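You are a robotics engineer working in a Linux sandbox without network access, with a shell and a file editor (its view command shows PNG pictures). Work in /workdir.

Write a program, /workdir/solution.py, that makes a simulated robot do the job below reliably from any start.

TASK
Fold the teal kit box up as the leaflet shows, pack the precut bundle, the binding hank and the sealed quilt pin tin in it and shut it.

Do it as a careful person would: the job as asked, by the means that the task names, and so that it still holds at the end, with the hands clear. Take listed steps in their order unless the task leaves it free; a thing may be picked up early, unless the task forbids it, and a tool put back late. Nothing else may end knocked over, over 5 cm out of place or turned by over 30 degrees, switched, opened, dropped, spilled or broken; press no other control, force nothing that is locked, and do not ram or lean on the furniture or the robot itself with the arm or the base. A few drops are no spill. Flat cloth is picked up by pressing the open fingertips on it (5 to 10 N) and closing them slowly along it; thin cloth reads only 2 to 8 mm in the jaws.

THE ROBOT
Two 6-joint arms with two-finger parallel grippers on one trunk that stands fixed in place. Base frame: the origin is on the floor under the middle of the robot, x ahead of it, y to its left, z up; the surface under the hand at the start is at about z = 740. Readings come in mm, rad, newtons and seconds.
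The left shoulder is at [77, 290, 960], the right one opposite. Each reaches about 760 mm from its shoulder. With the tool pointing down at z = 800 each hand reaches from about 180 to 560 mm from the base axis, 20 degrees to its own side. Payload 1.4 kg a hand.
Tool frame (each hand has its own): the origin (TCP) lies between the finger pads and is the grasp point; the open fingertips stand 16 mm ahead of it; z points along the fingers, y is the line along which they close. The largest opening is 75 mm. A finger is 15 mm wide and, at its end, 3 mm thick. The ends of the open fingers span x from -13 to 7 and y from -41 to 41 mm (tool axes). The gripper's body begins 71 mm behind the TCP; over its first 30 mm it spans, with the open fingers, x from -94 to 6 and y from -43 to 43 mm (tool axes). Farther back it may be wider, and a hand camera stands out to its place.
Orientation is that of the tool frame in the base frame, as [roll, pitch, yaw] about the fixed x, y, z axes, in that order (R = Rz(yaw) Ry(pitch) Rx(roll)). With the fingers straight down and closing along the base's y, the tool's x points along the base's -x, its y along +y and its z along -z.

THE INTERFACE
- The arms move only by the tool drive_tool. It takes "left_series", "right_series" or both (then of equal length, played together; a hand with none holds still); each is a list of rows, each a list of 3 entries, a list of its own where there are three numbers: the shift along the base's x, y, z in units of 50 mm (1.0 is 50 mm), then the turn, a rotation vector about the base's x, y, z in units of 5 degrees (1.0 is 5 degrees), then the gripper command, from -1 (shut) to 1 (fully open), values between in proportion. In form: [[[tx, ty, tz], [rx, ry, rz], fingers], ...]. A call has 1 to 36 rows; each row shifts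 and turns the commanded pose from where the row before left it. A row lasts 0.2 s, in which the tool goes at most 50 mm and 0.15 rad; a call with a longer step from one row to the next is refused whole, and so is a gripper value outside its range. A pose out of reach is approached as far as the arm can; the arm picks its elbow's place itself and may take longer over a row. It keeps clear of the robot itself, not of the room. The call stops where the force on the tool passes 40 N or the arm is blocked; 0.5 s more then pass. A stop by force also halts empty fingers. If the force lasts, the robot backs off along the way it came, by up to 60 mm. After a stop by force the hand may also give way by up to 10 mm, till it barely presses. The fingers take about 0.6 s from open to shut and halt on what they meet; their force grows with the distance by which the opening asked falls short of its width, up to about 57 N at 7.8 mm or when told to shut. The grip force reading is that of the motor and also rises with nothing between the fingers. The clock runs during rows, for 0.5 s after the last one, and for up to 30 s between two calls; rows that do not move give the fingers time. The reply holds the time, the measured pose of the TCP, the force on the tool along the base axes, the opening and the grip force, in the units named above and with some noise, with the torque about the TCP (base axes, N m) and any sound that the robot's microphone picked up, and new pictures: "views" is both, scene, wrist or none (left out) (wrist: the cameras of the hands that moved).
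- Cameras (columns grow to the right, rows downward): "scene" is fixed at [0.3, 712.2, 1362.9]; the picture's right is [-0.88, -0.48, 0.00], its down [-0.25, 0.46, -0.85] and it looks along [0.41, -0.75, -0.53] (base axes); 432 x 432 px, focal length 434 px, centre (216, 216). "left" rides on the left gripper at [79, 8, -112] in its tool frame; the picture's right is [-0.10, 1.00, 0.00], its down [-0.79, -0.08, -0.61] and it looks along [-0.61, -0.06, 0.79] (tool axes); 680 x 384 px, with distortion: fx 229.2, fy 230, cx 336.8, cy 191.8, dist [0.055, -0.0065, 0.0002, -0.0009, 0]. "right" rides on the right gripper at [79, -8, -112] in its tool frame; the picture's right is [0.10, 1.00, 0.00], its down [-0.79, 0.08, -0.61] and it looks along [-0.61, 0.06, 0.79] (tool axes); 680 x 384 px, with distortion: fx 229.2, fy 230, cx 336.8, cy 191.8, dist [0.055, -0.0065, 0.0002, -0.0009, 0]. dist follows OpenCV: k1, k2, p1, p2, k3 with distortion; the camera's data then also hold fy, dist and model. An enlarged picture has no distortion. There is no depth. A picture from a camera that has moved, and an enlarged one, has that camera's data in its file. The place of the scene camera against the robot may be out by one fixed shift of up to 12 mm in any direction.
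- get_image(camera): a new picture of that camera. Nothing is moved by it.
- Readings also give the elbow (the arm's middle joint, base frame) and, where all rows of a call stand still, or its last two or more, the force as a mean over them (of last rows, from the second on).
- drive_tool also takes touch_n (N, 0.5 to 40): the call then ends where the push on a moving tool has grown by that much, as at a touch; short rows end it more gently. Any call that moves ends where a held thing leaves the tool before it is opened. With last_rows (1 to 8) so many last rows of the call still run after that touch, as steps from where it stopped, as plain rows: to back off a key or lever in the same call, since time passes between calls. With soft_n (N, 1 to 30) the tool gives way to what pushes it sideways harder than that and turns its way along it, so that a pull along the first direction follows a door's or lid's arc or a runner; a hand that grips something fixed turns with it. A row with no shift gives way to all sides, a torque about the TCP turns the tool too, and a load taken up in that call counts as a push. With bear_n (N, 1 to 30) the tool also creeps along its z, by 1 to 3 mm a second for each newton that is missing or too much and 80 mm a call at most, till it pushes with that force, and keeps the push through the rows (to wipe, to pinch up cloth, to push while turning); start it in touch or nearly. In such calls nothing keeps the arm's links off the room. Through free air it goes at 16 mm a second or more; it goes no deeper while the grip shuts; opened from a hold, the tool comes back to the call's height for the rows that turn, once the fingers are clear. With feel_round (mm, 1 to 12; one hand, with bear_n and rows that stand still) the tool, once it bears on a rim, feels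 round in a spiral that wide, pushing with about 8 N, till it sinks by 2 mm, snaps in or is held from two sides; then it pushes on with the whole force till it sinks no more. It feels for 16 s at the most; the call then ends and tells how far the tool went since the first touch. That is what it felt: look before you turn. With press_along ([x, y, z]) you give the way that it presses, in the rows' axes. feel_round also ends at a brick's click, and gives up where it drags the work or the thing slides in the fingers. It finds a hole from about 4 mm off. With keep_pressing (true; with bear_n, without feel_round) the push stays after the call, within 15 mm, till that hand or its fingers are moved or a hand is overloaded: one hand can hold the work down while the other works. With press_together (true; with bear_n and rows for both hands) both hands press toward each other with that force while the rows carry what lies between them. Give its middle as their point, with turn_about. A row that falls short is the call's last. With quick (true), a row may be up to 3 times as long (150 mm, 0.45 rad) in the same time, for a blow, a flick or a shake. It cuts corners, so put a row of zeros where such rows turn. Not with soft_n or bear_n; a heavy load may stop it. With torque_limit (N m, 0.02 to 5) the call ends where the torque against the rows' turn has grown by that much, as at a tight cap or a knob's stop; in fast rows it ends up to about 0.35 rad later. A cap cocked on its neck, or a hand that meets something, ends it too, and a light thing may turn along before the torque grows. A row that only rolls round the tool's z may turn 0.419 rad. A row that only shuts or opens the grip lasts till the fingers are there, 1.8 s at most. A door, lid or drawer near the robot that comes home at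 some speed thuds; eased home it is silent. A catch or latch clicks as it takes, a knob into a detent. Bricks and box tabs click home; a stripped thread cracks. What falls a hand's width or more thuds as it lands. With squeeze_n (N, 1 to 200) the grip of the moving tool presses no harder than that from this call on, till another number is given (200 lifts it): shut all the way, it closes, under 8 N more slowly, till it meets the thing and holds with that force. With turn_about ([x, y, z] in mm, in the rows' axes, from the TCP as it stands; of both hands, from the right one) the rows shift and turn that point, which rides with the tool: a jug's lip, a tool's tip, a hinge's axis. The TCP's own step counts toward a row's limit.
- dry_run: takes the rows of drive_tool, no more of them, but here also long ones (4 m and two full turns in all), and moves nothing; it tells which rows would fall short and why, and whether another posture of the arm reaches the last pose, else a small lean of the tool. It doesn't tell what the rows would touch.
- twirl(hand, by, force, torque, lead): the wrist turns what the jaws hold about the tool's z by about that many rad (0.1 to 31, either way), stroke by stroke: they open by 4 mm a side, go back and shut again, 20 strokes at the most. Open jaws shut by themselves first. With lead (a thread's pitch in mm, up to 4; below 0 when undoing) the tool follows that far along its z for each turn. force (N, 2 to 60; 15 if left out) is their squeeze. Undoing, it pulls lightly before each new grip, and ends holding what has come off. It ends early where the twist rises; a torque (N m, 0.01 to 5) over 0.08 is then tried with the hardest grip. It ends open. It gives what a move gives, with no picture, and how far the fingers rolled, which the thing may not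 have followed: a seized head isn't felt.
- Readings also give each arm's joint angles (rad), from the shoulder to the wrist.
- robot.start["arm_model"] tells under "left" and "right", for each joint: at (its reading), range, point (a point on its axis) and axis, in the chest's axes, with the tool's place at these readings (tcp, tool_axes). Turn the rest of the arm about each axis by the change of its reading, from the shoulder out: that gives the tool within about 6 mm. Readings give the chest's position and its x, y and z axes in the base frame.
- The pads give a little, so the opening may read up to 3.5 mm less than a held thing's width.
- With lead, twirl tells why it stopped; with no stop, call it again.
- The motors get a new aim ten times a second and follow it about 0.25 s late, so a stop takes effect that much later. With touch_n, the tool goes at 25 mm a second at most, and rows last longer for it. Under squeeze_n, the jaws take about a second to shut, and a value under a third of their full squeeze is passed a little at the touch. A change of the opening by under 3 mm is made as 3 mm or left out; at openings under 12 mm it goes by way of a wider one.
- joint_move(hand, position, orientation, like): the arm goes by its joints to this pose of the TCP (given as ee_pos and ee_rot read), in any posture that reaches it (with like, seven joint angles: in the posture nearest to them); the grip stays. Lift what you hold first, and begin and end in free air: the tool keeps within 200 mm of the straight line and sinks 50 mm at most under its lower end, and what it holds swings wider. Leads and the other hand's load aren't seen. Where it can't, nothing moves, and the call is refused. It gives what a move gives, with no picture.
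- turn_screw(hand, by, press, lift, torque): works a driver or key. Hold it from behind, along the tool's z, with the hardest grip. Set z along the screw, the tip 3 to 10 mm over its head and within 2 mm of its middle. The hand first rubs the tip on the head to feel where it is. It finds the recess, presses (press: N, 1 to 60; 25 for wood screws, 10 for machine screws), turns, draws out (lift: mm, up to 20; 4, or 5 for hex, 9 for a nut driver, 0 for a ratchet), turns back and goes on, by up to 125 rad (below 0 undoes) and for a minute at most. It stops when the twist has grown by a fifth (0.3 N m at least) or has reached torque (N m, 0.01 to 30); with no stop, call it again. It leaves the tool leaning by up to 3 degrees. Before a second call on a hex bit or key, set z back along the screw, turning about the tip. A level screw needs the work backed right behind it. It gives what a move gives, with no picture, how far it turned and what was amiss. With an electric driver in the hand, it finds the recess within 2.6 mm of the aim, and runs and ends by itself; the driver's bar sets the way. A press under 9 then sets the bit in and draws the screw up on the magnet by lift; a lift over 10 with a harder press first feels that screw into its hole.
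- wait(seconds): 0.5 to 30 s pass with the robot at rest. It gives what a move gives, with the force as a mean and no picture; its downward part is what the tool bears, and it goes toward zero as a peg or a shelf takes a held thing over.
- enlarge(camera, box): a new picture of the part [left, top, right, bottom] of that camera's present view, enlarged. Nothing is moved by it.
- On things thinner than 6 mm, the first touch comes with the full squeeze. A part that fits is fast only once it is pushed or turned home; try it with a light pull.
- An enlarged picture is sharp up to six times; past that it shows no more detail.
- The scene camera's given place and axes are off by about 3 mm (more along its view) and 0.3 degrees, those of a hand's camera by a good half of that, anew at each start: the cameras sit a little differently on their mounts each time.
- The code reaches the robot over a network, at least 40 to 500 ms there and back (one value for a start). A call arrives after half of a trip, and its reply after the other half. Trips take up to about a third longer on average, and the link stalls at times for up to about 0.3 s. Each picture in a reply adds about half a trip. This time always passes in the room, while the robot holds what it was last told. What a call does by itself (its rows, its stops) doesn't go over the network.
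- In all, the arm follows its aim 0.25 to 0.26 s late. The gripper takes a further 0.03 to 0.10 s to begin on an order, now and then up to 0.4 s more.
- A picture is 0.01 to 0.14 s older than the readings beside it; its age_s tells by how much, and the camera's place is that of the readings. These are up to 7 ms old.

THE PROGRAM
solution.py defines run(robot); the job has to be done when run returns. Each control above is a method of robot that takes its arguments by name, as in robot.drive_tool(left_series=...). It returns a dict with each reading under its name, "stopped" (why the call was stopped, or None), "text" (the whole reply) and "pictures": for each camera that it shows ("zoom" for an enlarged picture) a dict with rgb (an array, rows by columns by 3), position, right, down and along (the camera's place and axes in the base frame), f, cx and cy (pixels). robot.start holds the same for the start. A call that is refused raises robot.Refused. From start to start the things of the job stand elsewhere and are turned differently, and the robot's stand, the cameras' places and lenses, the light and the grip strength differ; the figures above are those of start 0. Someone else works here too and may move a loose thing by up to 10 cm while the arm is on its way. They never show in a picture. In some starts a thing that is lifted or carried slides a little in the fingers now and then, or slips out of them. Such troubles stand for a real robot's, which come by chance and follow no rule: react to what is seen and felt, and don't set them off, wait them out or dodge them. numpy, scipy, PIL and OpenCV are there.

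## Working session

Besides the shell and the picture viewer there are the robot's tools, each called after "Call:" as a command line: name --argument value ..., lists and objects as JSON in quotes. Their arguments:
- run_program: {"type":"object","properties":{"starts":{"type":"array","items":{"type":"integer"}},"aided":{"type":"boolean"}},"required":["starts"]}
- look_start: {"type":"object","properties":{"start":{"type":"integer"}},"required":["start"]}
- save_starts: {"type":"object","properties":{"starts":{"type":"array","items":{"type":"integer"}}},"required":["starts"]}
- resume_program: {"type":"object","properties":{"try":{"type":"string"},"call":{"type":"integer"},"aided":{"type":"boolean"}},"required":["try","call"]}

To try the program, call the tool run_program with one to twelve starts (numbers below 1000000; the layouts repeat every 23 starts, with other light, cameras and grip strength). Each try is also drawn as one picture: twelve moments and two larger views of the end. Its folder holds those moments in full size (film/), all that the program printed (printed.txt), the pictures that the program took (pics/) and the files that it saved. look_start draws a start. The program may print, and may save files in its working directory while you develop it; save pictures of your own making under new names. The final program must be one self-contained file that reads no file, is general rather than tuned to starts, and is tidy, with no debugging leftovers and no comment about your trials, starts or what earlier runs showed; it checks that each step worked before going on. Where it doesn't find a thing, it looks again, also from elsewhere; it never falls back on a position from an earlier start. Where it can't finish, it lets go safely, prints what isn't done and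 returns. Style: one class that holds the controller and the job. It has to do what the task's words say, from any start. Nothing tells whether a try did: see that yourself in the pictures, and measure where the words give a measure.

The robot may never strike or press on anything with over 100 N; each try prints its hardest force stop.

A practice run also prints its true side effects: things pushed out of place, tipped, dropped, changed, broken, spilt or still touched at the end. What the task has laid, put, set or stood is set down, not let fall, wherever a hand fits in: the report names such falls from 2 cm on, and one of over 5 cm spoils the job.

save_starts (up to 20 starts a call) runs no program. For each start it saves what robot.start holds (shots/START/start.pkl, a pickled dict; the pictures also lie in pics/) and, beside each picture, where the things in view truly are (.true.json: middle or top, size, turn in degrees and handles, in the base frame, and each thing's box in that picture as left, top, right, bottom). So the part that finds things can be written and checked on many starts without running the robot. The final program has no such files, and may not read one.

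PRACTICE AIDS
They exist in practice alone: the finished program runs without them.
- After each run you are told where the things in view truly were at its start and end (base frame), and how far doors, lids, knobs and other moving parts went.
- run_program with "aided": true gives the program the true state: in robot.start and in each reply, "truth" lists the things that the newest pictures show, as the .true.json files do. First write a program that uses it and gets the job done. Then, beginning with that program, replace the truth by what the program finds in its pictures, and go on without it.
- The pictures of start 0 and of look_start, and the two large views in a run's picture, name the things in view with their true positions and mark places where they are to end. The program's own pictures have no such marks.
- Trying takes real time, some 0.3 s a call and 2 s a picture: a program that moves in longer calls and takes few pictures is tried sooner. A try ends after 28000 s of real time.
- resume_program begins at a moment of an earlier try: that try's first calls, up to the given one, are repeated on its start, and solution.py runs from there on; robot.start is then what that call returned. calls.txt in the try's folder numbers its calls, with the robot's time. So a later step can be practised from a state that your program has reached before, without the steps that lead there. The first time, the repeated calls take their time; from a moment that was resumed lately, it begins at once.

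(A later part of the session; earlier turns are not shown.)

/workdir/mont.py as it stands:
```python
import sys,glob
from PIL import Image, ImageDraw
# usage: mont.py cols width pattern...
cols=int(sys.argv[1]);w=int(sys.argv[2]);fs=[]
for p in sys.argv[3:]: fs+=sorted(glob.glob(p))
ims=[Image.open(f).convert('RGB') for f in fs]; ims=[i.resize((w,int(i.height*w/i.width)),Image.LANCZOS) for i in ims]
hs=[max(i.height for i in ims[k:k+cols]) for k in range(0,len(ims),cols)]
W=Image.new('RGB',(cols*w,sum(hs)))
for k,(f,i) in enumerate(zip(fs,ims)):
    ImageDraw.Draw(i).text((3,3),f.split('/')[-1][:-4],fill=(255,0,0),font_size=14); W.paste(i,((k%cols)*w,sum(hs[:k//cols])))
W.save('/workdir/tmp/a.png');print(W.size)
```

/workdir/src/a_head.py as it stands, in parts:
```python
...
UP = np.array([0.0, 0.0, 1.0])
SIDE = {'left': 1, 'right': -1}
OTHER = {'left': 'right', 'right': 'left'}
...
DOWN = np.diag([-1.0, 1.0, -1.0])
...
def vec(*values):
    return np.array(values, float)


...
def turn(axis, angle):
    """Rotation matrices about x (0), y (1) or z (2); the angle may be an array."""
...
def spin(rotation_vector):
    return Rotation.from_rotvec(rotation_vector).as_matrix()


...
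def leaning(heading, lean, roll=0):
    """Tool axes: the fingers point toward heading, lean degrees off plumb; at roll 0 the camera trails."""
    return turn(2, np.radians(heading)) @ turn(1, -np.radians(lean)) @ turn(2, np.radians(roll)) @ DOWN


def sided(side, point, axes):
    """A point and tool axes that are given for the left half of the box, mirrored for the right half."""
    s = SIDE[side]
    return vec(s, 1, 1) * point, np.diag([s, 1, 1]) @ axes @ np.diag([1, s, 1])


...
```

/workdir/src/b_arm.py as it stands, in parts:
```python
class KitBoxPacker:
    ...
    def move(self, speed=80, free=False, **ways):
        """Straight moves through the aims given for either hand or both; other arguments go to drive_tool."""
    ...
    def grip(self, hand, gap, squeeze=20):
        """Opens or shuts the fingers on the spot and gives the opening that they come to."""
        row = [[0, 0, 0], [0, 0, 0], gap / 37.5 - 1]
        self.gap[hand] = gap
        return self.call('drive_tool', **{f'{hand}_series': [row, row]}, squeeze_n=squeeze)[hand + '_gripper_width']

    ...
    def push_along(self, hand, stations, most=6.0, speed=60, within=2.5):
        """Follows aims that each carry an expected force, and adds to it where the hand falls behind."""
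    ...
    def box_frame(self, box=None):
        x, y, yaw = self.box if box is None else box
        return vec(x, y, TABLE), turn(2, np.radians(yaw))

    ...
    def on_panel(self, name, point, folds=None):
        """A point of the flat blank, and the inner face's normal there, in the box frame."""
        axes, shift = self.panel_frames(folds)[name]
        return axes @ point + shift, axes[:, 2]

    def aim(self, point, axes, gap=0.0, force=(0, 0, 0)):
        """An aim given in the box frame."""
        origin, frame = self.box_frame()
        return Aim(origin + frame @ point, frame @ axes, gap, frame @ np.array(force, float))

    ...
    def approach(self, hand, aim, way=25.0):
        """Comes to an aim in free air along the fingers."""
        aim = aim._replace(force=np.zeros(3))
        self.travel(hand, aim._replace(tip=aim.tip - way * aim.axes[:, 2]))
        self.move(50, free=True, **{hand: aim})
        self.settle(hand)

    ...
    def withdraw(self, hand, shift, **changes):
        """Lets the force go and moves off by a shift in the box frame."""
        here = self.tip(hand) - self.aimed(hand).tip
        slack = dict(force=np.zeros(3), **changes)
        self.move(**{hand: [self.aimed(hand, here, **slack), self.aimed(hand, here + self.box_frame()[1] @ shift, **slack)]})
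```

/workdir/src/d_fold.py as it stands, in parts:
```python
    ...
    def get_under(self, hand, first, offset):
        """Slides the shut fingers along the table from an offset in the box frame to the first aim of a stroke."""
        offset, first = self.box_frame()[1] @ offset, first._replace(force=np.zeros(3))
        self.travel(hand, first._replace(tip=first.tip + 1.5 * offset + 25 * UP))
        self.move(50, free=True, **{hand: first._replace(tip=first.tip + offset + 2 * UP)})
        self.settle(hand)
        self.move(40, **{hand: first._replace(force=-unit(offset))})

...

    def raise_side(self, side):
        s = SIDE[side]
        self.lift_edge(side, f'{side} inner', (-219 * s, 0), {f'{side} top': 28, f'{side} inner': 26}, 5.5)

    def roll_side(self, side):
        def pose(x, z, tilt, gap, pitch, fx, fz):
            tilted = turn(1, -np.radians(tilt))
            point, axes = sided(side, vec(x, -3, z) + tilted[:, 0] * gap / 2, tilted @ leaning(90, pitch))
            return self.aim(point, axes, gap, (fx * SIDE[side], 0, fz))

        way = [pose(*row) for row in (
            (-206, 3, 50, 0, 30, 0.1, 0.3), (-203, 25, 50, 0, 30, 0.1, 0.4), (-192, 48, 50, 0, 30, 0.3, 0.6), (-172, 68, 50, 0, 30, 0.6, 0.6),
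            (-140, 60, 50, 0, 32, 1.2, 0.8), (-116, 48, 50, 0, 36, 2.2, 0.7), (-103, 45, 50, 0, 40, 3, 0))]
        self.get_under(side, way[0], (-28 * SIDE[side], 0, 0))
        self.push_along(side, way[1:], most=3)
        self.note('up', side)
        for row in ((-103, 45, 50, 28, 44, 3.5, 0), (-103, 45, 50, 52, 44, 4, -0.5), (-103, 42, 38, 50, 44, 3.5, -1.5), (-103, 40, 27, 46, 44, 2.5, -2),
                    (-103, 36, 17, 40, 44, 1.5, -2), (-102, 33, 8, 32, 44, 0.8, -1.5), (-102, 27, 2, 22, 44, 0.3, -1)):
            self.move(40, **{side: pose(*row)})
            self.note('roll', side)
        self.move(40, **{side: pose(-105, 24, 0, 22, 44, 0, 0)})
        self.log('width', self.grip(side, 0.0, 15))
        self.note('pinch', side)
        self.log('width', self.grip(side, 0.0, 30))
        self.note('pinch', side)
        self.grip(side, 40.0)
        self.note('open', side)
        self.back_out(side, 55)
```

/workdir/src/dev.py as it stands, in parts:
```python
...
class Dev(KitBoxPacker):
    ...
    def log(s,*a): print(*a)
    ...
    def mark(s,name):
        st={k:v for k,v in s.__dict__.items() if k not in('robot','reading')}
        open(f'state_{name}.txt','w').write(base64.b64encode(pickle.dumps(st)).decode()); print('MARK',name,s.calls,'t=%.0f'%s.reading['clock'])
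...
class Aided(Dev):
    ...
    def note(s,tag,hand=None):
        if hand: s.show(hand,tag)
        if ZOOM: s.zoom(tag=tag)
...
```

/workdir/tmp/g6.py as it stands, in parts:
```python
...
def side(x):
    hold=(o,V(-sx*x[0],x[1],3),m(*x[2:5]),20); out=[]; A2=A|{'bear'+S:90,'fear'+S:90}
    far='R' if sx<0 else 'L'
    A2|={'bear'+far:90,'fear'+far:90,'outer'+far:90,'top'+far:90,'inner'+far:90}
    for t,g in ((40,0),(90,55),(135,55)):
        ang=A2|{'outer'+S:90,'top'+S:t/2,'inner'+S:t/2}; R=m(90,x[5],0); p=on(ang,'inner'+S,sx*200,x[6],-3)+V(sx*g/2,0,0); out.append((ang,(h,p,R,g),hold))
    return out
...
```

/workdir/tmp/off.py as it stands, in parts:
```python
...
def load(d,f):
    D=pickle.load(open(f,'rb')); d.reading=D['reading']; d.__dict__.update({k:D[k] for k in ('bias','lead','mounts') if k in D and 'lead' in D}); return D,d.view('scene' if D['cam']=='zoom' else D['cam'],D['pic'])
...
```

```bash
cd /workdir && cat src/dev.py src/e1.py src/e2.py mk.sh dry.py; cat tmp/plan.py tmp/off.py tmp/p4.py
```

```text
import pickle, base64, time
from PIL import Image
np.set_printoptions(precision=1, suppress=True, linewidth=200)
TRUE={'front wall':'front','back wall':'back','lid':'lid','tuck flap':'tuck'}
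for s_ in SIDE:
    for a_,b_ in (('front ear','front ear'),('back ear','back ear'),('outer wall','outer'),('wall top','top'),('inner wall','inner'),('lid wing','wing')): TRUE[f'{s_} {a_}']=f'{s_} {b_}'
class Dev(KitBoxPacker):
    def __init__(s,robot):
        s.calls=0; s.n=0; s.T={}; s.tfold={}; s.tbox=None; s.scene_cam=None
        if STATE:
            s.robot=robot; s.reading=robot.start; s.__dict__.update(pickle.loads(base64.b64decode(STATE)))
        else:
            KitBoxPacker.__init__(s,robot); s.tfold=dict(s.fold); s.scene_cam={k:v for k,v in robot.start['pictures']['scene'].items() if k!='rgb'}
        s.take(robot.start)
    def log(s,*a): print(*a)
    def take(s,r):
        if r.get('truth') and r.get('pictures'): s.fresh={TRUE.get(t['name'].replace('teal kit box ','')) for t in r['truth']}|getattr(s,'fresh',set())
        elif not r.get('pictures'): s.fresh=set()
        for t in r.get('truth') or []:
            n=t['name'].replace('teal kit box ',''); s.T[n]=t
            if n in TRUE: s.tfold[TRUE[n]]=t['now']
            if n=='teal kit box': s.tbox=vec(*t['centre'][:2],t['yaw'])
    def call(s,tool,**a):
        r=KitBoxPacker.call(s,tool,**a); s.calls+=1; s.take(r)
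        extra=[l for l in r['text'].split('\n') if l and not l.startswith(('left_','right_','left joints','right joints','chest','clock','truth','stops so far'))]
        if extra and tool=='drive_tool': print('  >>',extra)
        for cam,p in (r.get('pictures') or {}).items():
            s.n+=1; Image.fromarray(p['rgb']).save(f'p{s.n:03d}_{cam}.png')
            pickle.dump({'pic':p,'cam':cam,'q':{h:s.joints(h) for h in SIDE},'reading':{k:v for k,v in s.reading.items() if k not in('pictures','truth')},'bias':dict(s.bias),'lead':{h:v.copy() for h,v in s.lead.items()},'mounts':s.mounts,'gap':dict(s.gap),'box':s.box,'fold':dict(s.fold),'tbox':s.tbox,'tfold':dict(s.tfold),'T':dict(s.T),'seen':[t['name'] for t in r.get('truth') or []]},open(f'p{s.n:03d}_{cam}.pkl','wb'))
        return r
    def mark(s,name):
        st={k:v for k,v in s.__dict__.items() if k not in('robot','reading')}
        open(f'state_{name}.txt','w').write(base64.b64encode(pickle.dumps(st)).decode()); print('MARK',name,s.calls,'t=%.0f'%s.reading['clock'])
    def show(s,h,tag=''):
        a=s.aimed(h); B=s.box_frame()[1]; print(f"{tag} {h[0]} p={s.in_box(s.tip(h))} err={(s.tip(h)-a.tip)@B} F={a.force@B} w={s.reading[h+'_gripper_width']}")
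    def trace(s,h,a,extra,off):
        B=s.box_frame()[1]; o=OTHER[h]
        if TRACE: print('   ',s.in_box(a.tip).round(),'e',(s.tip(h)-a.tip)@B,'F%.1f+%.1f'%(np.linalg.norm(a.force),extra),(off@B).round(),s.in_box(s.tip(o)).round())
    def angles(s,tag=''):
        print(tag,s.tbox,s.T['teal kit box'].get('tilt'),' '.join(f"{abbr(n)}={v:.0f}{'' if n in s.fresh else '?'}" for n,v in s.tfold.items() if abs(v)>.5))
    def zoom(s,p=(0,20,50),size=380,tag=None):
        c=s.scene_cam; d=s.aim(vec(*p),DOWN).tip-c['position']; u=216+c['f']*vec(d@c['right'],d@c['down'])/(d@c['along']); k=int(size/2*c['f']/np.linalg.norm(d)); u=np.clip(u,k,432-k).astype(int)
        s.call('enlarge',camera='scene',box=[int(u[0]-k),int(u[1]-k),int(u[0]+k),int(u[1]+k)])
        if tag: s.angles(tag)
class Aided(Dev):
    def look(s,*cams,**k):
        v=KitBoxPacker.look(s,*cams,**k); ds=k.get('doubts') or {}
        print('look',s.box,s.tbox is not None and s.box-s.tbox,' '.join(f"{abbr(n)}={s.fold[n]:.0f}/{s.tfold[n]:.0f}" for n in s.fold if n in ds or abs(s.fold[n]-s.tfold[n])>5))
        if CHEAT:
            for n in s.fold:
                if abs(s.fold[n]-s.tfold[n])>CHEAT and n in s.fresh: s.fold[n]=s.tfold[n]
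        return v
    def note(s,tag,hand=None):
        if hand: s.show(hand,tag)
        if ZOOM: s.zoom(tag=tag)
def abbr(n): return ''.join(w[0] for w in n.split()) if ' ' in n else n
ZOOM=True; CHEAT=0; TRACE=True
def run(robot):
    d=Aided(robot); d.fold.update({'front':75,'back':67,'lid':6})
    for k in range(3):
        d.raise_side('left'); d.inspect('left',box=(3,3,2),doubts={'left outer':2,'left top':5,'left inner':5})
        if d.on_panel('left inner',vec(-219,0,0))[0][2]>9: break
    else: return
    d.mark('c')
    d.roll_side('left'); d.mark('d')
def run(robot):
    d=Aided(robot); d.look(); rng=np.random.default_rng(1)
    d.park('left'); d.park('right')
    c=d.aim(vec(0,50,0),DOWN).tip
    for hand,s in SIDE.items():
        n=0; P=[]
        while len(P)<34:
            p=vec(rng.uniform(260,640),s*rng.uniform(-130,260),rng.uniform(775,900))
            az=np.degrees(np.arctan2(p[1]-300*s,p[0]-60))+rng.uniform(-80,80)
            A=leaning(az,rng.uniform(0,62),rng.uniform(-100,100)); q=d.inverse(hand,p,A)
            if d.joint_room(q)<.1 or d.clearances(hand,q[None],0).min()<12: continue
            cam=p+A@vec(79,0,-128); look=A@vec(-.61,0,.79)
            if unit(c-cam)@look<np.cos(np.radians(32)) or cam[2]<850 or unit(c-cam)[2]>-.45: continue
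            P.append((p,A))
        for p,A in P:
            try: d.travel(hand,Aim(p,A,0.,np.zeros(3)))
            except Setback as e: print(e); continue
            d.call('get_image',camera=hand)
        d.park(hand)
#!/bin/bash
# mk.sh exp.py [statefile]
cd /workdir
{ cat src/[a-d]_*.py; if [ -n "$2" ]; then echo "STATE='$(cat $2)'"; else echo "STATE=None"; fi; cat src/dev.py $1; } > solution.py && python3 -m py_compile solution.py
# runs solution.py without physics: checks reach and routes
import sys,pickle,os,numpy as np
os.makedirs('/workdir/tmp/dry',exist_ok=True); os.chdir('/workdir/tmp/dry')
G={'__name__':'x'}; exec(compile(open('/workdir/solution.py').read(),'solution.py','exec'),G); A=G['Aided']; K=G['KitBoxPacker']
V='-v' in sys.argv
def play(s,paths,free=False,**o):
    for h,p in paths.items():
        Q=np.array([x[0] for x in p]); room=min(s.joint_room(q) for q in Q); C=s.clearances(h,Q,max(x[1] for x in p)); C[:,1,s.spheres(h,Q[:1],0)[1]<30]=99; c=C.min((0,2)).round()
        s.target[h],s.gap[h],s.force[h]=p[-1]; s.command[h]=p[-1][0]
        if V or room<.08 or c[1:].min()<0: print('   ',sys._getframe(2).f_code.co_name,sys._getframe(2).f_lineno,h,len(p),s.in_box(s.tip(h)).round(),'room %.2f'%room,c)
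A.play=play; A.joints=lambda s,h:s.target[h] if hasattr(s,'target') and h in s.target else np.delete(np.array(s.reading[h+'_joint angles'],float),2)
A.look=lambda s,*a,**k:[]; A.note=lambda s,*a,**k:None; A.call=lambda s,*a,**k:s.reading; A.show=lambda *a:None; A.trace=lambda *a:None; A.angles=lambda *a:None; A.zoom=lambda *a,**k:None; A.mark=lambda s,n:print('mark',n); A.take=lambda *a:None; A.DRY=True
class R: start=pickle.load(open('/workdir/shots/19/start.pkl','rb'))
G['run'](R()); print('dry ok')
exec(open('/workdir/tmp/off.py').read())
from scipy.spatial import ConvexHull
_g=open('/workdir/src/geo.py').read(); exec(_g[_g.index('def boxv'):_g.index('_H={}')])
d=fresh(); _L={}
def hull(g):
    g=round(g/5)*5
    if g not in _L: _L[g]=np.concatenate([surf(v,6 if i in(0,2) else 14) for i,v in enumerate(pieces(g))])
    return _L[g]
EDG={n:(p.outline,np.array([unit(e)[::-1]*(1,-1) for e in np.roll(p.outline,-1,0)-p.outline])) for n,p in PANELS.items()}
for n,p in PANELS.items():
    H=ConvexHull(p.outline); EDG[n]=H.equations
_F={}
def frames(f):
    k=tuple(sorted(f.items()))
    if k not in _F: d.fold={n:0. for n in d.fold}; _F[k]=d.panel_frames(f)
    return _F[k]
def cardist(f,P,skip=()):
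    out=[]
    for n,(R,t) in frames(f).items():
        if n in skip: out.append(np.full(len(P),999.)); continue
        Q=(P-t)@R; e=(Q[:,:2]@EDG[n][:,:2].T+EDG[n][:,2]).max(1); out.append(np.hypot(np.maximum(e,0),np.maximum(np.abs(Q[:,2]-1.5)-1.5,0)))
    out=np.array(out); return out.min(0),out.argmin(0)
NAMES=list(PANELS)
def evalu(box,f,hands,skip=()):
    d.box=np.array(box,float); out=[]; qs={}
    for h,p,R,g in hands:
        a=d.aim(vec(*p),R,g); q=d.inverse(h,a.tip,a.axes); qs[h]=q
        H=hull(g); H=H[-H[:,2]>14]; P=H@R.T+p; c,w=cardist(f,P,skip); sc=np.maximum(1,60/-H[:,2]); i=(c*sc).argmin()
        r=dict(room=d.joint_room(q),card=(c*sc)[i]-1.0*(c<1).sum(),who=(NAMES[w[i]],H[i].round().tolist()),table=((P[:,2]-1)*sc).min(),arm=99)
        if q is not None:
            C,rad=d.spheres(h,q[None],g); k=rad>=35; c,w=cardist(f,d.in_box(C[0][k])); r['arm']=min((c-rad[k]).min(),d.clearances(h,q[None],g)[0,1][rad>=30].min()+8); _F.pop((),0)
        out.append(r)
    gap=99
    if len(hands)==2 and all(q is not None for q in qs.values()):
        (A,ra),(B,rb)=[d.spheres(h,qs[h][None],g) for h,p,R,g in hands]; gap=(np.linalg.norm(A[0][:,None]-B[0],axis=-1)-ra[:,None]-rb).min()
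    return out,gap
def near(box): return [np.add(box,e) for e in((15,-12,5),(15,12,-5),(-15,0,0))]
def score(box,states,skip=()):
    v=[]
    for f,*hands in states:
        rs,gap=evalu(box,f,hands,skip); v.append((gap-22)/14)
        for r in rs: v+=[r['room']/.2,r['card']/12,r['table']/6,r['arm']/15]
        for b in near(box):
            d.box=b
            for h,p,R,g in hands: a=d.aim(vec(*p),R,g); v.append(d.joint_room(d.inverse(h,a.tip,a.axes))/.15)
    v=np.array(v); return -np.log(np.exp(-4*np.clip(v,-30,2)).sum())/4
def rep(box,states,skip=()):
    for f,*hands in states:
        rs,gap=evalu(box,f,hands,skip); print(' | '.join(f"{h[0][0]} {np.round(h[1])} m={r['room']:.2f} c={r['card']:.0f} {r['who'][0]}{np.int_(r['who'][1])} t={min(99,r['table']):.0f} a={min(99,r['arm']):.0f}" for h,r in zip(hands,rs)),f'gap={gap:.0f}' if gap!=99 else '')
def search(fn,x0,sd,n=12,pop=24,seed=0,lo=None,hi=None):
    rng=np.random.default_rng(seed); m=np.array(x0,float); sd=np.array(sd,float); best=(fn(m),m)
    for i in range(n):
        X=m+sd*rng.standard_normal((pop,len(m))); X[0]=best[1]
        if lo is not None: X=np.clip(X,lo,hi)
        s=np.array([fn(x) for x in X]); k=np.argsort(-s)[:pop//4]
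        if s[k[0]]>best[0]: best=(s[k[0]],X[k[0]])
        sd=.6*sd+.4*np.sqrt(((X[k]-m)**2).mean(0)); m=X[k].mean(0)
    return best
def best(box,make,starts,sd,skip=(),bonus=lambda x:0,**kw):
    R=[search(lambda x:score(box,make(x),skip)+bonus(x),x0,sd,**kw) for x0 in starts]
    for s,x in R: print('score %.2f'%s,np.round(x).astype(int).tolist())
    x=max(R,key=lambda r:r[0])[1]; rep(box,make(x),skip); return x
def on(f,n,x,y,z=1.5): R,t=frames(f)[n]; return R@vec(x,y,z)+t
def lerp(a,b,t): return np.asarray(a,float)*(1-t)+np.asarray(b,float)*t
def draw(f,hands,az=-60,el=30,size=420,span=620):
    a,e=np.radians([az,el]); view=vec(np.cos(e)*np.cos(a),np.cos(e)*np.sin(a),np.sin(e)); rt=vec(-np.sin(a),np.cos(a),0); up=np.cross(view,rt); tri=[]
    def add(v,col):
        H=ConvexHull(v)
        for t,eq in zip(v[H.simplices],H.equations):
            if eq[:3]@view>0: tri.append((t,np.array(col)*(.45+.55*abs(eq[:3]@unit(view+vec(0,0,.8)+.5*rt)))))
    for n,(R,t) in frames(f).items(): add(np.array([[x,y,z] for x,y in PANELS[n].outline for z in(0,3)])@R.T+t,(40,190,190))
    for h,p,R,g in hands:
        for v in pieces(g): add(v@R.T+p,(230,120,90) if h=='left' else (130,130,240))
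    img=np.full((size,size,3),235,np.uint8); Zb=np.full((size,size),-1e9); yy,xx=np.mgrid[:size,:size]
    for t,col in tri:
        t=t-vec(0,20,60); u=np.c_[t@rt,-t@up]*size/span+size/2; m=np.zeros((size,size),np.uint8); cv2.fillConvexPoly(m,np.round(u*16).astype('i4'),1,shift=4)
        try: c=np.linalg.solve(np.c_[u,np.ones(3)],t@view)
        except Exception: continue
        k=m>0; z=np.clip(c[0]*xx[k]+c[1]*yy[k]+c[2],(t@view).min(),(t@view).max()); ok=z>Zb[k]; Zb[yy[k][ok],xx[k][ok]]=z[ok]; img[yy[k][ok],xx[k][ok]]=col
    return img
def strength(box,h,p,R,f=None):
    d.box=np.array(box,float); a=d.aim(vec(*p),R,0,(0.25*R[:,2]*(1,1,0)-UP) if f is None else f); q=d.inverse(h,a.tip,a.axes)
    if q is None: return 0
    return 1/(np.abs(d.jacobian(h,q)@a.force/JOINT_STIFFNESS)/(MOST_WIND-JOINT_LAG)).max()
import sys,glob,pickle,base64
src=''.join(open(f).read() for f in sorted(glob.glob('/workdir/src/[a-d]_*.py')))
exec(src)
np.set_printoptions(precision=1,suppress=True,linewidth=200)
class Fake:
    start=pickle.load(open('/workdir/shots/19/start.pkl','rb'))
def fresh(state=None):
    d=KitBoxPacker(Fake()); d.log=print
    if state: d.__dict__.update(pickle.loads(base64.b64decode(open(state).read())))
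    return d
from PIL import Image
def load(d,f):
    D=pickle.load(open(f,'rb')); d.reading=D['reading']; d.__dict__.update({k:D[k] for k in ('bias','lead','mounts') if k in D and 'lead' in D}); return D,d.view('scene' if D['cam']=='zoom' else D['cam'],D['pic'])
def overlay(d,v,box,folds,k=1):
    im=cv2.resize(v.rgb,None,fx=k,fy=k); A,S=d.placed_panels(box,folds); h=cv2.resize(v.hidden,None,fx=k,fy=k)>0; im[h]=im[h]*.6+vec(60,0,60)
    for p,a,s,z in zip(PANELS.values(),A,S,d.faces_seen(v,A,S)):
        u,dep=project(v,p.outline@a[:,:2].T+s+z*a[:,2])
        if dep.min()>15: cv2.polylines(im,[np.round(((u+.5)*k-.5)*8).astype('i4')],True,(255,255,0),1,cv2.LINE_AA,3)
    for u in d.match_rim(v,A,S,3)[2]: cv2.circle(im,tuple(np.round((u+.5)*k-.5).astype(int).tolist()),1,(255,0,0),-1)
    return im
def sheet(ims,cols=2,w=None):
    if w: ims=[cv2.resize(i,(w,i.shape[0]*w//i.shape[1]),interpolation=cv2.INTER_AREA) for i in ims]
    H=max(i.shape[0] for i in ims); ims=[np.pad(i,((0,H-i.shape[0]),(0,0),(0,0))) for i in ims]
    while len(ims)%cols: ims.append(ims[0]*0)
    Image.fromarray(np.vstack([np.hstack(ims[i:i+cols]) for i in range(0,len(ims),cols)])).save('/workdir/tmp/a.png')
exec(open('/workdir/tmp/plan.py').read())
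box=tuple(map(float,sys.argv[1:4]))
F={'back':86,'lid':8,'left wing':12,'front':86,'left front ear':85,'right front ear':90,'left back ear':85,'right back ear':90,'right outer':90,'right top':90,'right inner':90}
def make(x):
    out=[]; hold=('right',vec(x[4],x[5],3),leaning(*x[6:9]),0); y,p0,p1,t0=x[:4]
    for (o,c),(tx,tz),tilt,gap,p in (((90,22),(-102,45),t0,52,p1),((90,45),(-102,40),27,46,p1),((90,67),(-102,33),10,32,p1),((90,90),(-101,24),0,12,p1)):
        R=turn(1,-np.radians(tilt))@leaning(90,p); ax=turn(1,-np.radians(tilt))[:,0]
        out.append((F|{'left outer':o,'left top':c,'left inner':c},('left',vec(tx,y,tz)+ax*gap/2,R,gap),hold))
    return out
st=lambda x:strength(box,'right',(x[4],x[5],3),leaning(*x[6:9]))
x=best(box,make,[[-5,30,36,50,55,-15,120,25,0],[-5,30,36,50,50,0,180,25,0]],[6,0,6,0,10,8,20,6,25],skip=('left top','left inner','left outer','left front ear','left back ear'),lo=[-30,0,0,48,0,-50,0,0,-180],hi=[20,55,55,60,80,50,360,50,180],n=12,bonus=lambda x:-abs(x[0])/100+min(st(x),20)/20)
print(st(x))
```

```bash
cd /workdir && ls runs | tail -8; ls runs/044_start19 runs/044_start19/pics | head -60; cat runs/044_start19/printed.txt | head -60; python3 -c "
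import json;d=json.load(open('shots/19/pics/000_scene.true.json'));print(json.dumps(d)[:3500])"
```

```text
037_start19
038_start19
039_start19
040_start19
041_start19
042_start19
043_start19
044_start19
runs/044_start19:
calls.txt
film
film.png
p062_left.pkl
p062_left.png
p063_left.pkl
p063_left.png
p064_left.pkl
p064_left.png
p065_left.pkl
p065_left.png
p066_left.pkl
p066_left.png
p067_left.pkl
p067_left.png
p068_left.pkl
p068_left.png
p069_left.pkl
p069_left.png
p070_left.pkl
p070_left.png
p071_left.pkl
p071_left.png
p072_left.pkl
p072_left.png
p073_left.pkl
p073_left.png
pics
printed.txt
solution.py

runs/044_start19/pics:
321_left.json
321_left.png
327_left.json
327_left.png
329_left.json
329_left.png
331_left.json
331_left.png
335_left.json
335_left.png
342_left.json
342_left.png
344_left.json
344_left.png
346_left.json
346_left.png
350_left.json
350_left.png
356_left.json
356_left.png
358_left.json
358_left.png
361_left.json
361_left.png
365_left.json
365_left.png
in l p=[-190.2    2.1    5.5] err=[1.6 2.1 1.5] F=[ 3.3  0.  -2. ] w=54.9
up l p=[-189.3    1.9   14. ] err=[ 1.2  1.9 -3.9] F=[ 5.2  0.  -0.9] w=55.3
 [445.   2. -88.] 0 front=75 back=67 lid=6? lfe=78 lbe=76 lw=13? lo=2 lt=2 li=2 rfe=-19 rbe=-12
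up l p=[-186.1    1.6   29. ] err=[-3.2  1.6 -8.3] F=[ 4.9 -0.  -2.5] w=55.3
 [445.   2. -88.] 0 front=75 back=67 lid=6? lfe=78 lbe=76 lw=13? lo=5 lt=8 li=7 rfe=-19 rbe=-12
up l p=[-180.3    1.7   41.5] err=[-11.2   1.7 -11.5] F=[ 3.9  0.  -3.9] w=55.3
 [445.   2. -88.] 0 front=75 back=67 lid=6? lfe=78 lbe=76 lw=13? lo=6 lt=13 li=13 rfe=-19 rbe=-12
  seen 232 0.77 [1.8 1.4 0.3 1.1 3.6 3.8]
look [451.3   0.6 -87.8] [ 6.3 -1.4  0.2] lo=0/0 lt=4/0 li=-1/1
in l p=[-190.8    0.4    7.7] err=[1.3 0.4 1.9] F=[ 3.3  0.  -2. ] w=54.9
up l p=[-189.8    0.6   13.6] err=[ 0.5  0.6 -5.2] F=[ 5.2  0.  -1.1] w=55.3
 [445.   2. -88.] 0 front=75 back=67 lid=6? lfe=78 lbe=76 lw=13? lo=3 lt=1 li=1 rfe=-19 rbe=-12
up l p=[-186.4    0.2   29. ] err=[-3.9  0.2 -7.9] F=[ 4.9  0.  -2.6] w=55.3
 [445.   2. -88.] 0 front=75 back=67 lid=6? lfe=78 lbe=76 lw=13? lo=5 lt=7 li=6 rfe=-19 rbe=-12
up l p=[-181.6    0.9   40.6] err=[-12.3   0.9 -11. ] F=[ 3.9  0.  -4. ] w=55.3
 [445.   2. -88.] 0 front=75 back=67 lid=6? lfe=78 lbe=76 lw=13? lo=6 lt=12 li=11 rfe=-19 rbe=-12
  seen 171 0.88 [1.6 1.5 0.3 0.9 3.4 3.6]
look [450.2   0.3 -87.7] [ 5.2 -1.7  0.3] lo=0/0 lt=3/1 li=-2/1
in l p=[-190.8   -0.5    7. ] err=[ 1.2 -0.5  1.5] F=[ 3.3  0.  -2. ] w=54.9
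up l p=[-189.7   -0.6   13.8] err=[ 0.7 -0.6 -5. ] F=[ 5.2 -0.  -1.1] w=55.3
 [445.   2. -88.] 0 front=75 back=67 lid=6? lfe=78 lbe=76 lw=13? lo=3 lt=2 li=2 rfe=-19 rbe=-12
up l p=[-186.1   -0.6   28.6] err=[-3.6 -0.6 -8.6] F=[ 4.9  0.  -2.6] w=55.3
 [445.   2. -88.] 0 front=75 back=67 lid=6? lfe=78 lbe=76 lw=13? lo=5 lt=7 li=6 rfe=-19 rbe=-12
up l p=[-181.     0.5   40.5] err=[-11.9   0.5 -11.6] F=[ 3.9  0.  -4. ] w=55.3
 [445.   2. -88.] 0 front=75 back=67 lid=6? lfe=78 lbe=76 lw=13? lo=6 lt=12 li=11 rfe=-19 rbe=-12
  seen 227 0.82 [1.7 1.4 0.3 1.  3.6 3.8]
look [451.7   1.  -87.8] [ 6.7 -1.   0.2] lo=0/0 lt=3/1 li=0/1
{"time_s": 0.0, "things": [{"name": "teal kit box", "centre": [463.0, -45.0, 741.0], "size": [196.0, 118.0, 3.0], "yaw": -81.0, "tilt": 0, "foot_top_z": [740.0, 743.0], "box": [218, 197, 278, 256]}, {"name": "precut bundle", "centre": [567.0, -341.0, 749.0], "size": [55.0, 96.0, 17.0], "yaw": 65.0, "tilt": 0, "foot_top_z": [740.0, 757.0], "box": [223, 136, 262, 162]}, {"name": "teal kit box inside", "top": [466.0, -44.0, 743.0], "size": [152.0, 91.0], "yaw": -81.0}, {"name": "binding hank", "centre": [555.0, 411.0, 748.0], "size": [42.0, 92.0, 16.0], "yaw": -178.0, "tilt": 0, "foot_top_z": [740.0, 756.0], "box": [113, 344, 152, 390]}, {"name": "sealed quilt pin tin", "centre": [630.0, -224.0, 748.0], "size": [48.0, 48.0, 17.0], "yaw": -167.0, "tilt": 0, "foot_top_z": [740.0, 757.0], "box": [198, 161, 216, 176]}, {"name": "teal kit box left front ear", "centre": [357.0, 61.0, 741.0], "handles": [[358.0, 82.0, 741.0]], "moves": "turns", "axis": [0.99, 0.16, 0.0], "pivot": [360.0, 34.0, 741.0], "now": -0.0, "shut_open": [90.0, 0.0], "box": [270, 255, 296, 275]}, {"name": "teal kit box left wall top", "centre": [437.0, 113.0, 741.0], "moves": "turns", "axis":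 [0.99, 0.16, 0.0], "pivot": [437.0, 109.0, 741.0], "now": 0.0, "shut_open": [90.0, 0.0], "box": [215, 269, 267, 276]}, {"name": "teal kit box left inner wall", "centre": [432.0, 144.0, 741.0], "handles": [[428.0, 165.0, 741.0]], "moves": "turns", "axis": [0.99, 0.16, 0.0], "pivot": [436.0, 116.0, 741.0], "now": 0.0, "shut_open": [90.0, 0.0], "box": [212, 271, 267, 297]}, {"name": "teal kit box left outer wall", "centre": [442.0, 81.0, 741.0], "moves": "turns", "axis": [0.99, 0.16, 0.0], "pivot": [447.0, 52.0, 741.0], "now": -0.0, "shut_open": [90.0, 0.0], "box": [214, 250, 271, 275]}, {"name": "teal kit box right front ear", "centre": [396.0, -178.0, 741.0], "handles": [[404.0, -198.0, 741.0]], "moves": "turns", "axis": [-0.99, -0.16, 0.0], "pivot": [390.0, -153.0, 741.0], "now": -0.0, "shut_open": [90.0, 0.0], "box": [279, 193, 293, 204]}, {"name": "teal kit box front wall", "centre": [376.0, -59.0, 741.0], "moves": "turns", "axis": [-0.16, 0.99, 0.0], "pivot": [404.0, -54.0, 741.0], "now": 0.0, "shut_open": [90.0, 0.0], "box": [271, 202, 301, 258]}, {"name": "teal kit box left back ear", "centre": [529.0, 88.0, 741.0], "handles": [[521.0, 108.0, 741.0]], "moves": "turns", "axis": [0.99, 0.16, 0.0], "pivot": [535.0, 63.0, 741.0], "now": 0.0, "shut_open": [90.0, 0.0], "box": [193, 247, 217, 267]}, {"name": "teal kit box right outer wall", "centre": [483.0, -171.0, 741.0], "moves": "turns", "axis": [-0.99, -0.16, 0.0], "pivot": [478.0, -142.0, 741.0], "now": -0.0, "shut_open": [90.0, 0.0], "box": [230, 183, 279, 201]}, {"name": "teal kit box right wall top", "centre": [488.0, -203.0, 741.0], "moves": "turns", "axis": [-0.99, -0.16, 0.0], "pivot": [488.0, -199.0, 741.0], "now": 0.0, "shut_open": [90.0, 0.0], "box": [235, 182, 266, 186]}, {"name": "teal kit box right inner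 wall", "centre": [493.0, -234.0, 741.0], "handles": [[497.0, -255.0, 741.0]], "moves": "turns", "axis": [-0.99, -0.16, 0.0], "pivot": [489.0, -206.0, 741.0], "now": 0.0, "shut_open": [90.0, 0.0], "box": [235, 169, 279, 184]}, {"name": "teal kit box back wall", "centre": [550.0, -31.0, 741.0], "moves": "turns", "axis": [0.16, -0.99, 0.0], "pivot": [521.0, -35.0, 741.0], "now": -0.0, "shut_open": [90.0, 0.0], "box": [193, 196, 230, 250]}]}
```

View /workdir/start0/pics/000_scene.png

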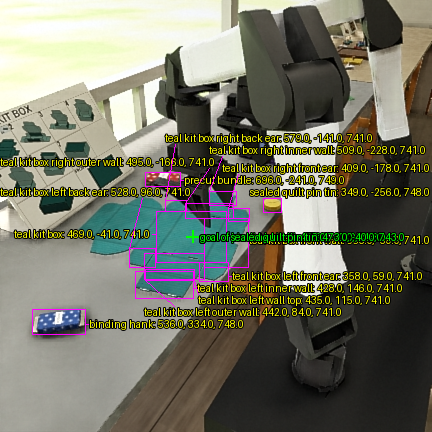

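```bash
cd /workdir
python3 - <<'E'
import re
s=open('src/d_fold.py').read()
a=s.index('    def raise_side(self, side):'); b=s.index('    def roll_side(self, side):')
s=s[:a]+'''    def front_grip(self, hand, angle=None, force=0.0):
        """The aim of a hand that pinches the front wall on its own side."""
        angle = self.fold['front'] if angle is None else angle
        point = self.on_panel('front', vec(-50, -89, 1.5), {'front': angle})[0]
        return self.aim(*sided(hand, point, turn(0, np.radians(90 - angle)) @ leaning(0, 24)), 0.0, -force * UP)

    def take_box(self, hand):
        self.approach(hand, self.front_grip(hand)._replace(gap=34.0), 45)
        width = self.grip(hand, 0.0)
        self.log('width', width)

    def tip_box(self, hand, degrees):
        """The aim at which a hand that pinches the front wall has tipped the box toward its own side."""
        pivot = self.aim(vec(-(98 if self.fold[f'{hand} inner'] > 45 else 219) * SIDE[hand], 0, 0), DOWN).tip
        swing, level = spin(self.box_frame()[1][:, 1] * -np.radians(degrees) * SIDE[hand]), self.front_grip(hand)
        return level._replace(tip=pivot + swing @ (level.tip - pivot), axes=swing @ level.axes, force=0.4 * UP)

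'''+s[b:]
s=s.replace('''        self.get_under(side, way[0], (-28 * SIDE[side], 0, 0))
        self.push_along(side, way[1:], most=3)
        self.note('up', side)
''','''        holder = OTHER[side]
        self.move(40, **{holder: self.tip_box(holder, 7)})
        self.note('tipped', holder)
        self.get_under(side, way[0], (-30 * SIDE[side], 0, 0))
        self.note('under', side)
        self.move(40, **{holder: [self.front_grip(holder), self.front_grip(holder, 91, 12)]})
        self.note('down', holder)
        self.push_along(side, way[1:], most=3)
        self.note('up', side)
        self.mark('up')
''').replace("(-206, 3, 50, 0, 30, 0.1, 0.3)","(-202, 6, 50, 0, 30, 0.1, 0.3)")
open('src/d_fold.py','w').write(s)
E
cat > src/e1.py <<'E'
def run(robot):
    d=Aided(robot); d.fold.update({'front':75,'back':67,'lid':6})
    d.withdraw('right',(0,0,30))
    d.take_box('right'); d.note('taken','right')
    d.roll_side('left'); d.mark('d')
E
./mk.sh src/e1.py runs/039_start19/state_b.txt && python3 dry.py -v
```

```text
    withdraw 482 right 8 [ 54. -22.  33.] room 1.11 [-2. 55. 76.]
    approach 471 right 15 [ 68. -77.  70.] room 0.94 [20. 55. 27.]
    approach 472 right 5 [ 50. -67.  30.] room 0.95 [11. 55. 46.]
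width 74.9
    roll_side 989 right 3 [ 55. -67.  51.] room 0.91 [-8. 55. 56.]
    get_under 852 left 12 [-247.   -3.   31.] room 0.67 [36. 55. 82.]
    get_under 853 left 3 [-232.   -3.    8.] room 0.68 [ 12.  42. 253.]
    get_under 855 left 4 [-202.   -3.    6.] room 0.70 [ -2.  40. 225.]
    roll_side 993 right 7 [ 50. -58.  31.] room 0.89 [ -9.  55. 197.]
    push_along 332 left 2 [-203.   -3.   25.] room 0.74 [  8.  49. 190.]
    push_along 332 left 3 [-192.   -3.   48.] room 0.75 [ 25.  55. 171.]
    push_along 332 left 3 [-172.   -3.   68.] room 0.76 [ 47.  55. 146.]
    push_along 332 left 3 [-140.   -3.   60.] room 0.72 [ 35.  55. 120.]
    push_along 332 left 3 [-116.   -3.   48.] room 0.66 [ 12.  55. 103.]
    push_along 332 left 2 [-103.   -3.   45.] room 0.62 [ 2. 55. 88.]
mark up
    roll_side 1000 left 2 [-94.  -3.  56.] room 0.58 [ 2. 55. 69.]
    roll_side 1000 left 2 [-86.  -3.  65.] room 0.58 [ 4. 55. 49.]
    roll_side 1000 left 3 [-83.  -3.  57.] room 0.60 [ 4. 55. 39.]
    roll_side 1000 left 2 [-82.  -3.  50.] room 0.68 [ 3. 55. 32.]
    roll_side 1000 left 2 [-84.  -3.  42.] room 0.75 [ 1. 55. 22.]
    roll_side 1000 left 2 [-86.  -3.  35.] room 0.82 [-1. 55. 14.]
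    roll_side 1000 left 2 [-91.  -3.  27.] room 0.89 [-4. 55. 12.]
    roll_side 1002 left 1 [-94.  -3.  24.] room 0.92 [-4. 55. 12.]
width 74.9
width 74.9
    withdraw 482 left 5 [-94. -41.  64.] room 0.81 [ 4. 55.  8.]
mark d
dry ok
```

```bash
cd /workdir && sed -i 's/vec(-50, -89, 1.5)/vec(-56, -89, 1.5)/' src/d_fold.py && ./mk.sh src/e1.py runs/039_start19/state_b.txt
```

```text
(no output)
```

Call:
resume_program --try "039_start19" --call 271 --aided true

```text
start 19: the program ran to its end; ended at 560 s after 49 calls; force stops 0; side effects: kit box front is still touched; picture: runs/045_start19/film.png
truly, at the start (base frame, mm): teal kit box middle [463.0, -45.0, 741.0], turned -81.0 degrees; precut bundle middle [567.0, -341.0, 749.0], turned 65.0 degrees; teal kit box inside top [466.0, -44.0, 743.0], turned -81.0 degrees; binding hank middle [555.0, 411.0, 748.0], turned -178.0 degrees; sealed quilt pin tin middle [630.0, -224.0, 748.0], turned -167.0 degrees; teal kit box left front ear middle [357.0, 61.0, 741.0], turned to -0.0 degrees (shut 90.0, open 0.0); teal kit box left wall top middle [437.0, 113.0, 741.0], turned to 0.0 degrees (shut 90.0, open 0.0); teal kit box left inner wall middle [432.0, 144.0, 741.0], turned to 0.0 degrees (shut 90.0, open 0.0); teal kit box left outer wall middle [442.0, 81.0, 741.0], turned to -0.0 degrees (shut 90.0, open 0.0); teal kit box right front ear middle [396.0, -178.0, 741.0], turned to -0.0 degrees (shut 90.0, open 0.0); teal kit box front wall middle [376.0, -59.0, 741.0], turned to 0.0 degrees (shut 90.0, open 0.0); teal kit box left back ear middle [529.0, 88.0, 741.0], turned to 0.0 degrees (shut 90.0, open 0.0); teal kit box right outer wall middle [483.0, -171.0, 741.0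], turned to -0.0 degrees (shut 90.0, open 0.0); teal kit box right wall top middle [488.0, -203.0, 741.0], turned to 0.0 degrees (shut 90.0, open 0.0); teal kit box right inner wall middle [493.0, -234.0, 741.0], turned to 0.0 degrees (shut 90.0, open 0.0); teal kit box back wall middle [550.0, -31.0, 741.0], turned to -0.0 degrees (shut 90.0, open 0.0)
truly, at the end (base frame, mm): teal kit box middle [446.0, -1.0, 741.0], turned -89.0 degrees; precut bundle middle [567.0, -341.0, 749.0], turned 65.0 degrees; teal kit box inside top [450.0, -1.0, 743.0], turned -89.0 degrees; binding hank middle [555.0, 411.0, 748.0], turned -178.0 degrees; teal kit box right front ear middle [380.0, -122.0, 769.0], turned to -19.3 degrees (shut 90.0, open 0.0); teal kit box left front ear middle [407.0, 109.0, 769.0], turned to 53.5 degrees (shut 90.0, open 0.0); teal kit box front wall middle [387.0, -2.0, 770.0], turned to 91.4 degrees (shut 90.0, open 0.0); teal kit box right outer wall middle [447.0, -129.0, 742.0], turned to 0.8 degrees (shut 90.0, open 0.0); teal kit box left back ear middle [490.0, 101.0, 777.0], turned to 76.0 degrees (shut 90.0, open 0.0); teal kit box left outer wall middle [444.0, 126.0, 743.0], turned to 2.2 degrees (shut 90.0, open 0.0); teal kit box left inner wall middle [443.0, 168.0, 777.0], turned to 0.7 degrees (shut 90.0, open 0.0); teal kit box left wall top middle [444.0, 156.0, 747.0], turned to 66.1 degrees (shut 90.0, open 0.0); teal kit box right wall top middle [448.0, -161.0, 742.0], turned to 0.9 degrees (shut 90.0, open 0.0); teal kit box left lid wing middle [536.0, 108.0, 853.0], turned to 12.8 degrees (shut 90.0, open 0.0); teal kit box back wall middle [515.0, 0.0, 769.0], turned to 68.4 degrees (shut 90.0, open 0.0); teal kit box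 right back ear middle [521.0, -121.0, 766.0], turned to -9.9 degrees (shut 90.0, open 0.0)
truly, parts that move: teal kit box left front ear turns from 90 (shut) to 0 (open) degrees: -0 at the start, -0 to 96.4 on the way, 53.5 at the end; teal kit box left wall top turns from 90 (shut) to 0 (open) degrees: 0 at the start, -0.6 to 123.4 on the way, 66.1 at the end; teal kit box left inner wall turns from 90 (shut) to 0 (open) degrees: 0 at the start, -0.3 to 13.8 on the way, 0.7 at the end; teal kit box left outer wall turns from 90 (shut) to 0 (open) degrees: -0 at the start, -1.9 to 26.6 on the way, 2.2 at the end; teal kit box right front ear turns from 90 (shut) to 0 (open) degrees: -0 at the start, -19.4 to -0 on the way, -19.3 at the end; teal kit box front wall turns from 90 (shut) to 0 (open) degrees: 0 at the start, 0 to 91.4 on the way, 91.4 at the end; teal kit box left back ear turns from 90 (shut) to 0 (open) degrees: 0 at the start, 0 to 92.2 on the way, 76 at the end; teal kit box right outer wall turns from 90 (shut) to 0 (open) degrees: -0 at the start, -0 to 2.7 on the way, 0.8 at the end
 [ 59. -60.  30.]
    [-103.   -3.   45.] e [12.4 -3.9  6.6] F3.0+-1.4 [ 4. -5. -3.] [ 59. -59.  30.]
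    [-103.   -3.   45.] e [11.6 -4.   5.5] F3.0+-2.7 [ 4. -5. -3.] [ 59. -59.  30.]
    [-103.   -3.   45.] e [ 8.2 -2.5  7.8] F3.0+-2.7 [ 4. -5. -3.] [ 59. -59.  30.]
    [-103.   -3.   45.] e [ 7.7 -2.   5.9] F3.0+-2.7 [ 4. -6. -5.] [ 59. -59.  30.]
up l p=[-95.3  -5.   50.9] err=[ 3.8  3.8 11. ] F=[ 0.3 -0.   0. ] w=0.0
up [446.  -1. -89.] 0 front=91 back=68 lid=6? lfe=77 lbe=76 lw=13 lt=122 li=7 rfe=-19 rbe=-10? ro=1 rt=1 ri=1?
MARK up 298 t=543
roll l p=[-79.8  -4.7  70.7] err=[14.2 -1.7 15. ] F=[ 3.5 -0.   0. ] w=27.6
roll [446.  -1. -89.] 0 front=91 back=68 lid=6? lfe=77 lbe=76 lw=13 lo=6 lt=113 li=6 rfe=-19 rbe=-10? ro=1 rt=1 ri=1?
roll l p=[-70.   -5.9  79.8] err=[16.3 -2.9 14.9] F=[ 4.   0.  -0.5] w=52.1
roll [446.  -1. -89.] 0 front=91 back=68 lid=6? lfe=77 lbe=76 lw=13 lo=6 lt=112 li=6 rfe=-19 rbe=-10? ro=1 rt=1 ri=1?
roll l p=[-65.1  -9.2  67. ] err=[18.2 -6.2  9.6] F=[ 3.5 -0.  -1.5] w=49.0
roll [446.  -1. -89.] 0 front=91 back=68 lid=6? lfe=77 lbe=76 lw=13 lo=6 lt=67 li=1 rfe=-19 rbe=-10? ro=1 rt=1 ri=1?
roll l p=[-64.7  -6.9  58. ] err=[17.8 -3.9  7.6] F=[ 2.5  0.  -2. ] w=45.8
roll [446.  -1. -89.] 0 front=91 back=68 lid=6? lfe=77 lbe=76 lw=13 lo=6 lt=67 li=1 rfe=-19 rbe=-10? ro=1 rt=1 ri=1?
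roll l p=[-68.9  -1.   49. ] err=[14.9  2.   7.2] F=[ 1.5 -0.  -2. ] w=39.5
roll [446.  -1. -89.] 0 front=91 back=68 lid=6? lfe=76 lbe=76 lw=13 lo=5 lt=67 li=1 rfe=-19 rbe=-10? ro=1 rt=1 ri=1?
roll l p=[-75.    2.5  41.5] err=[11.1  5.5  6.3] F=[ 0.8 -0.  -1.5] w=32.2
roll [446.  -1. -89.] 0 front=91 back=68 lid=6? lfe=76 lbe=76 lw=13 lo=5 lt=67 li=1 rfe=-19 rbe=-10? ro=1 rt=1 ri=1?
roll l p=[-79.3   5.   36.9] err=[11.7  8.   9.5] F=[ 0.3  0.  -1. ] w=23.1
roll [446.  -1. -89.] 0 front=91 back=68 lid=6? lfe=75 lbe=76 lw=13 lo=4 lt=67 li=1 rfe=-19 rbe=-10? ro=1 rt=1 ri=1?
width 0.0
pinch l p=[-86.2   5.5  31.8] err=[7.8 8.5 7.8] F=[0. 0. 0.] w=0.0
pinch [446.  -1. -89.] 0 front=91 back=68 lid=6? lfe=74 lbe=76 lw=13 lo=4 lt=67 li=1 rfe=-19 rbe=-10? ro=1 rt=1 ri=1?
width 0.0
pinch l p=[-86.2   5.5  31.8] err=[7.8 8.5 7.8] F=[0. 0. 0.] w=0.0
pinch [446.  -1. -89.] 0 front=91 back=68 lid=6? lfe=74 lbe=76 lw=13 lo=4 lt=67 li=1 rfe=-19 rbe=-10? ro=1 rt=1 ri=1?
open l p=[-85.5   5.8  32.2] err=[8.5 8.8 8.2] F=[0. 0. 0.] w=39.9
open [446.  -1. -89.] 0 front=91 back=68 lid=6? lfe=54 lbe=76 lw=13 lo=2 lt=66 li=1 rfe=-19 rbe=-10? ro=1 rt=1 ri=1?
MARK d 320 t=560
```

```bash
cd /workdir && head -24 runs/045_start19/printed.txt; python3 mont.py 4 400 $(ls runs/045_start19/p0*zoom.png | head -8)
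```

```text
width 2.4
taken r p=[ 55.5 -65.6  30.1] err=[-0.5  1.2 -0.4] F=[0. 0. 0.] w=2.4
taken [446.   1. -88.] 0 front=75 back=67 lid=6? lfe=78 lbe=76 lw=13 rfe=-19 rbe=-12
tipped r p=[ 65.  -67.8  48.4] err=[ 4.1 -1.  -1.7] F=[0.  0.  0.4] w=2.4
tipped [444.  -4. -88.] 8 front=71 back=67 lid=6? lfe=78 lbe=76 lw=13 rfe=-19 rbe=-12? ro=2 rt=1 ri=1
under l p=[-196.3   -6.8    6.2] err=[ 5.6 -3.8  0.2] F=[1. 0. 0.] w=0.0
under [443.  -4. -88.] 8 front=71 back=67 lid=6? lfe=78 lbe=76 lw=13? lo=-2 lt=-1 rfe=-19 rbe=-11? ro=3 rt=1 ri=1
down r p=[ 57.6 -60.6  30.4] err=[ 1.6 -2.2 -1.1] F=[  0.   0. -12.] w=2.4
down [444.   1. -88.] 0 front=91 back=67 lid=6? lfe=78 lbe=76 lw=13? lo=10 lt=7 li=6 rfe=-19 rbe=-10 ro=1 rt=1 ri=1?
    [-203.   -3.   25.] e [-1.1  4.4  1.9] F0.4+0.0 [0. 0. 0.] [ 58. -61.  31.]
    [-192.   -3.   48.] e [-2.8  4.3 -0.1] F0.7+-0.3 [ 1. -2. -0.] [ 57. -61.  30.]
    [-172.   -3.   68.] e [-3.9  4.8  2.5] F0.8+-0.1 [ 2. -5. -1.] [ 58. -62.  30.]
    [-140.   -3.   60.] e [ 3.  -4.9 -1.1] F1.4+0.1 [ 4. -8. -3.] [ 58. -62.  30.]
    [-116.   -3.   48.] e [ 4.9 -0.7  8.9] F2.3+-0.2 [ 3. -5. -1.] [ 59. -60.  30.]
    [-103.   -3.   45.] e [12.4 -3.9  6.6] F3.0+-1.4 [ 4. -5. -3.] [ 59. -59.  30.]
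    [-103.   -3.   45.] e [11.6 -4.   5.5] F3.0+-2.7 [ 4. -5. -3.] [ 59. -59.  30.]
    [-103.   -3.   45.] e [ 8.2 -2.5  7.8] F3.0+-2.7 [ 4. -5. -3.] [ 59. -59.  30.]
    [-103.   -3.   45.] e [ 7.7 -2.   5.9] F3.0+-2.7 [ 4. -6. -5.] [ 59. -59.  30.]
up l p=[-95.3  -5.   50.9] err=[ 3.8  3.8 11. ] F=[ 0.3 -0.   0. ] w=0.0
up [446.  -1. -89.] 0 front=91 back=68 lid=6? lfe=77 lbe=76 lw=13 lt=122 li=7 rfe=-19 rbe=-10? ro=1 rt=1 ri=1?
MARK up 298 t=543
roll l p=[-79.8  -4.7  70.7] err=[14.2 -1.7 15. ] F=[ 3.5 -0.   0. ] w=27.6
roll [446.  -1. -89.] 0 front=91 back=68 lid=6? lfe=77 lbe=76 lw=13 lo=6 lt=113 li=6 rfe=-19 rbe=-10? ro=1 rt=1 ri=1?
roll l p=[-70.   -5.9  79.8] err=[16.3 -2.9 14.9] F=[ 4.   0.  -0.5] w=52.1
(1600, 800)
```

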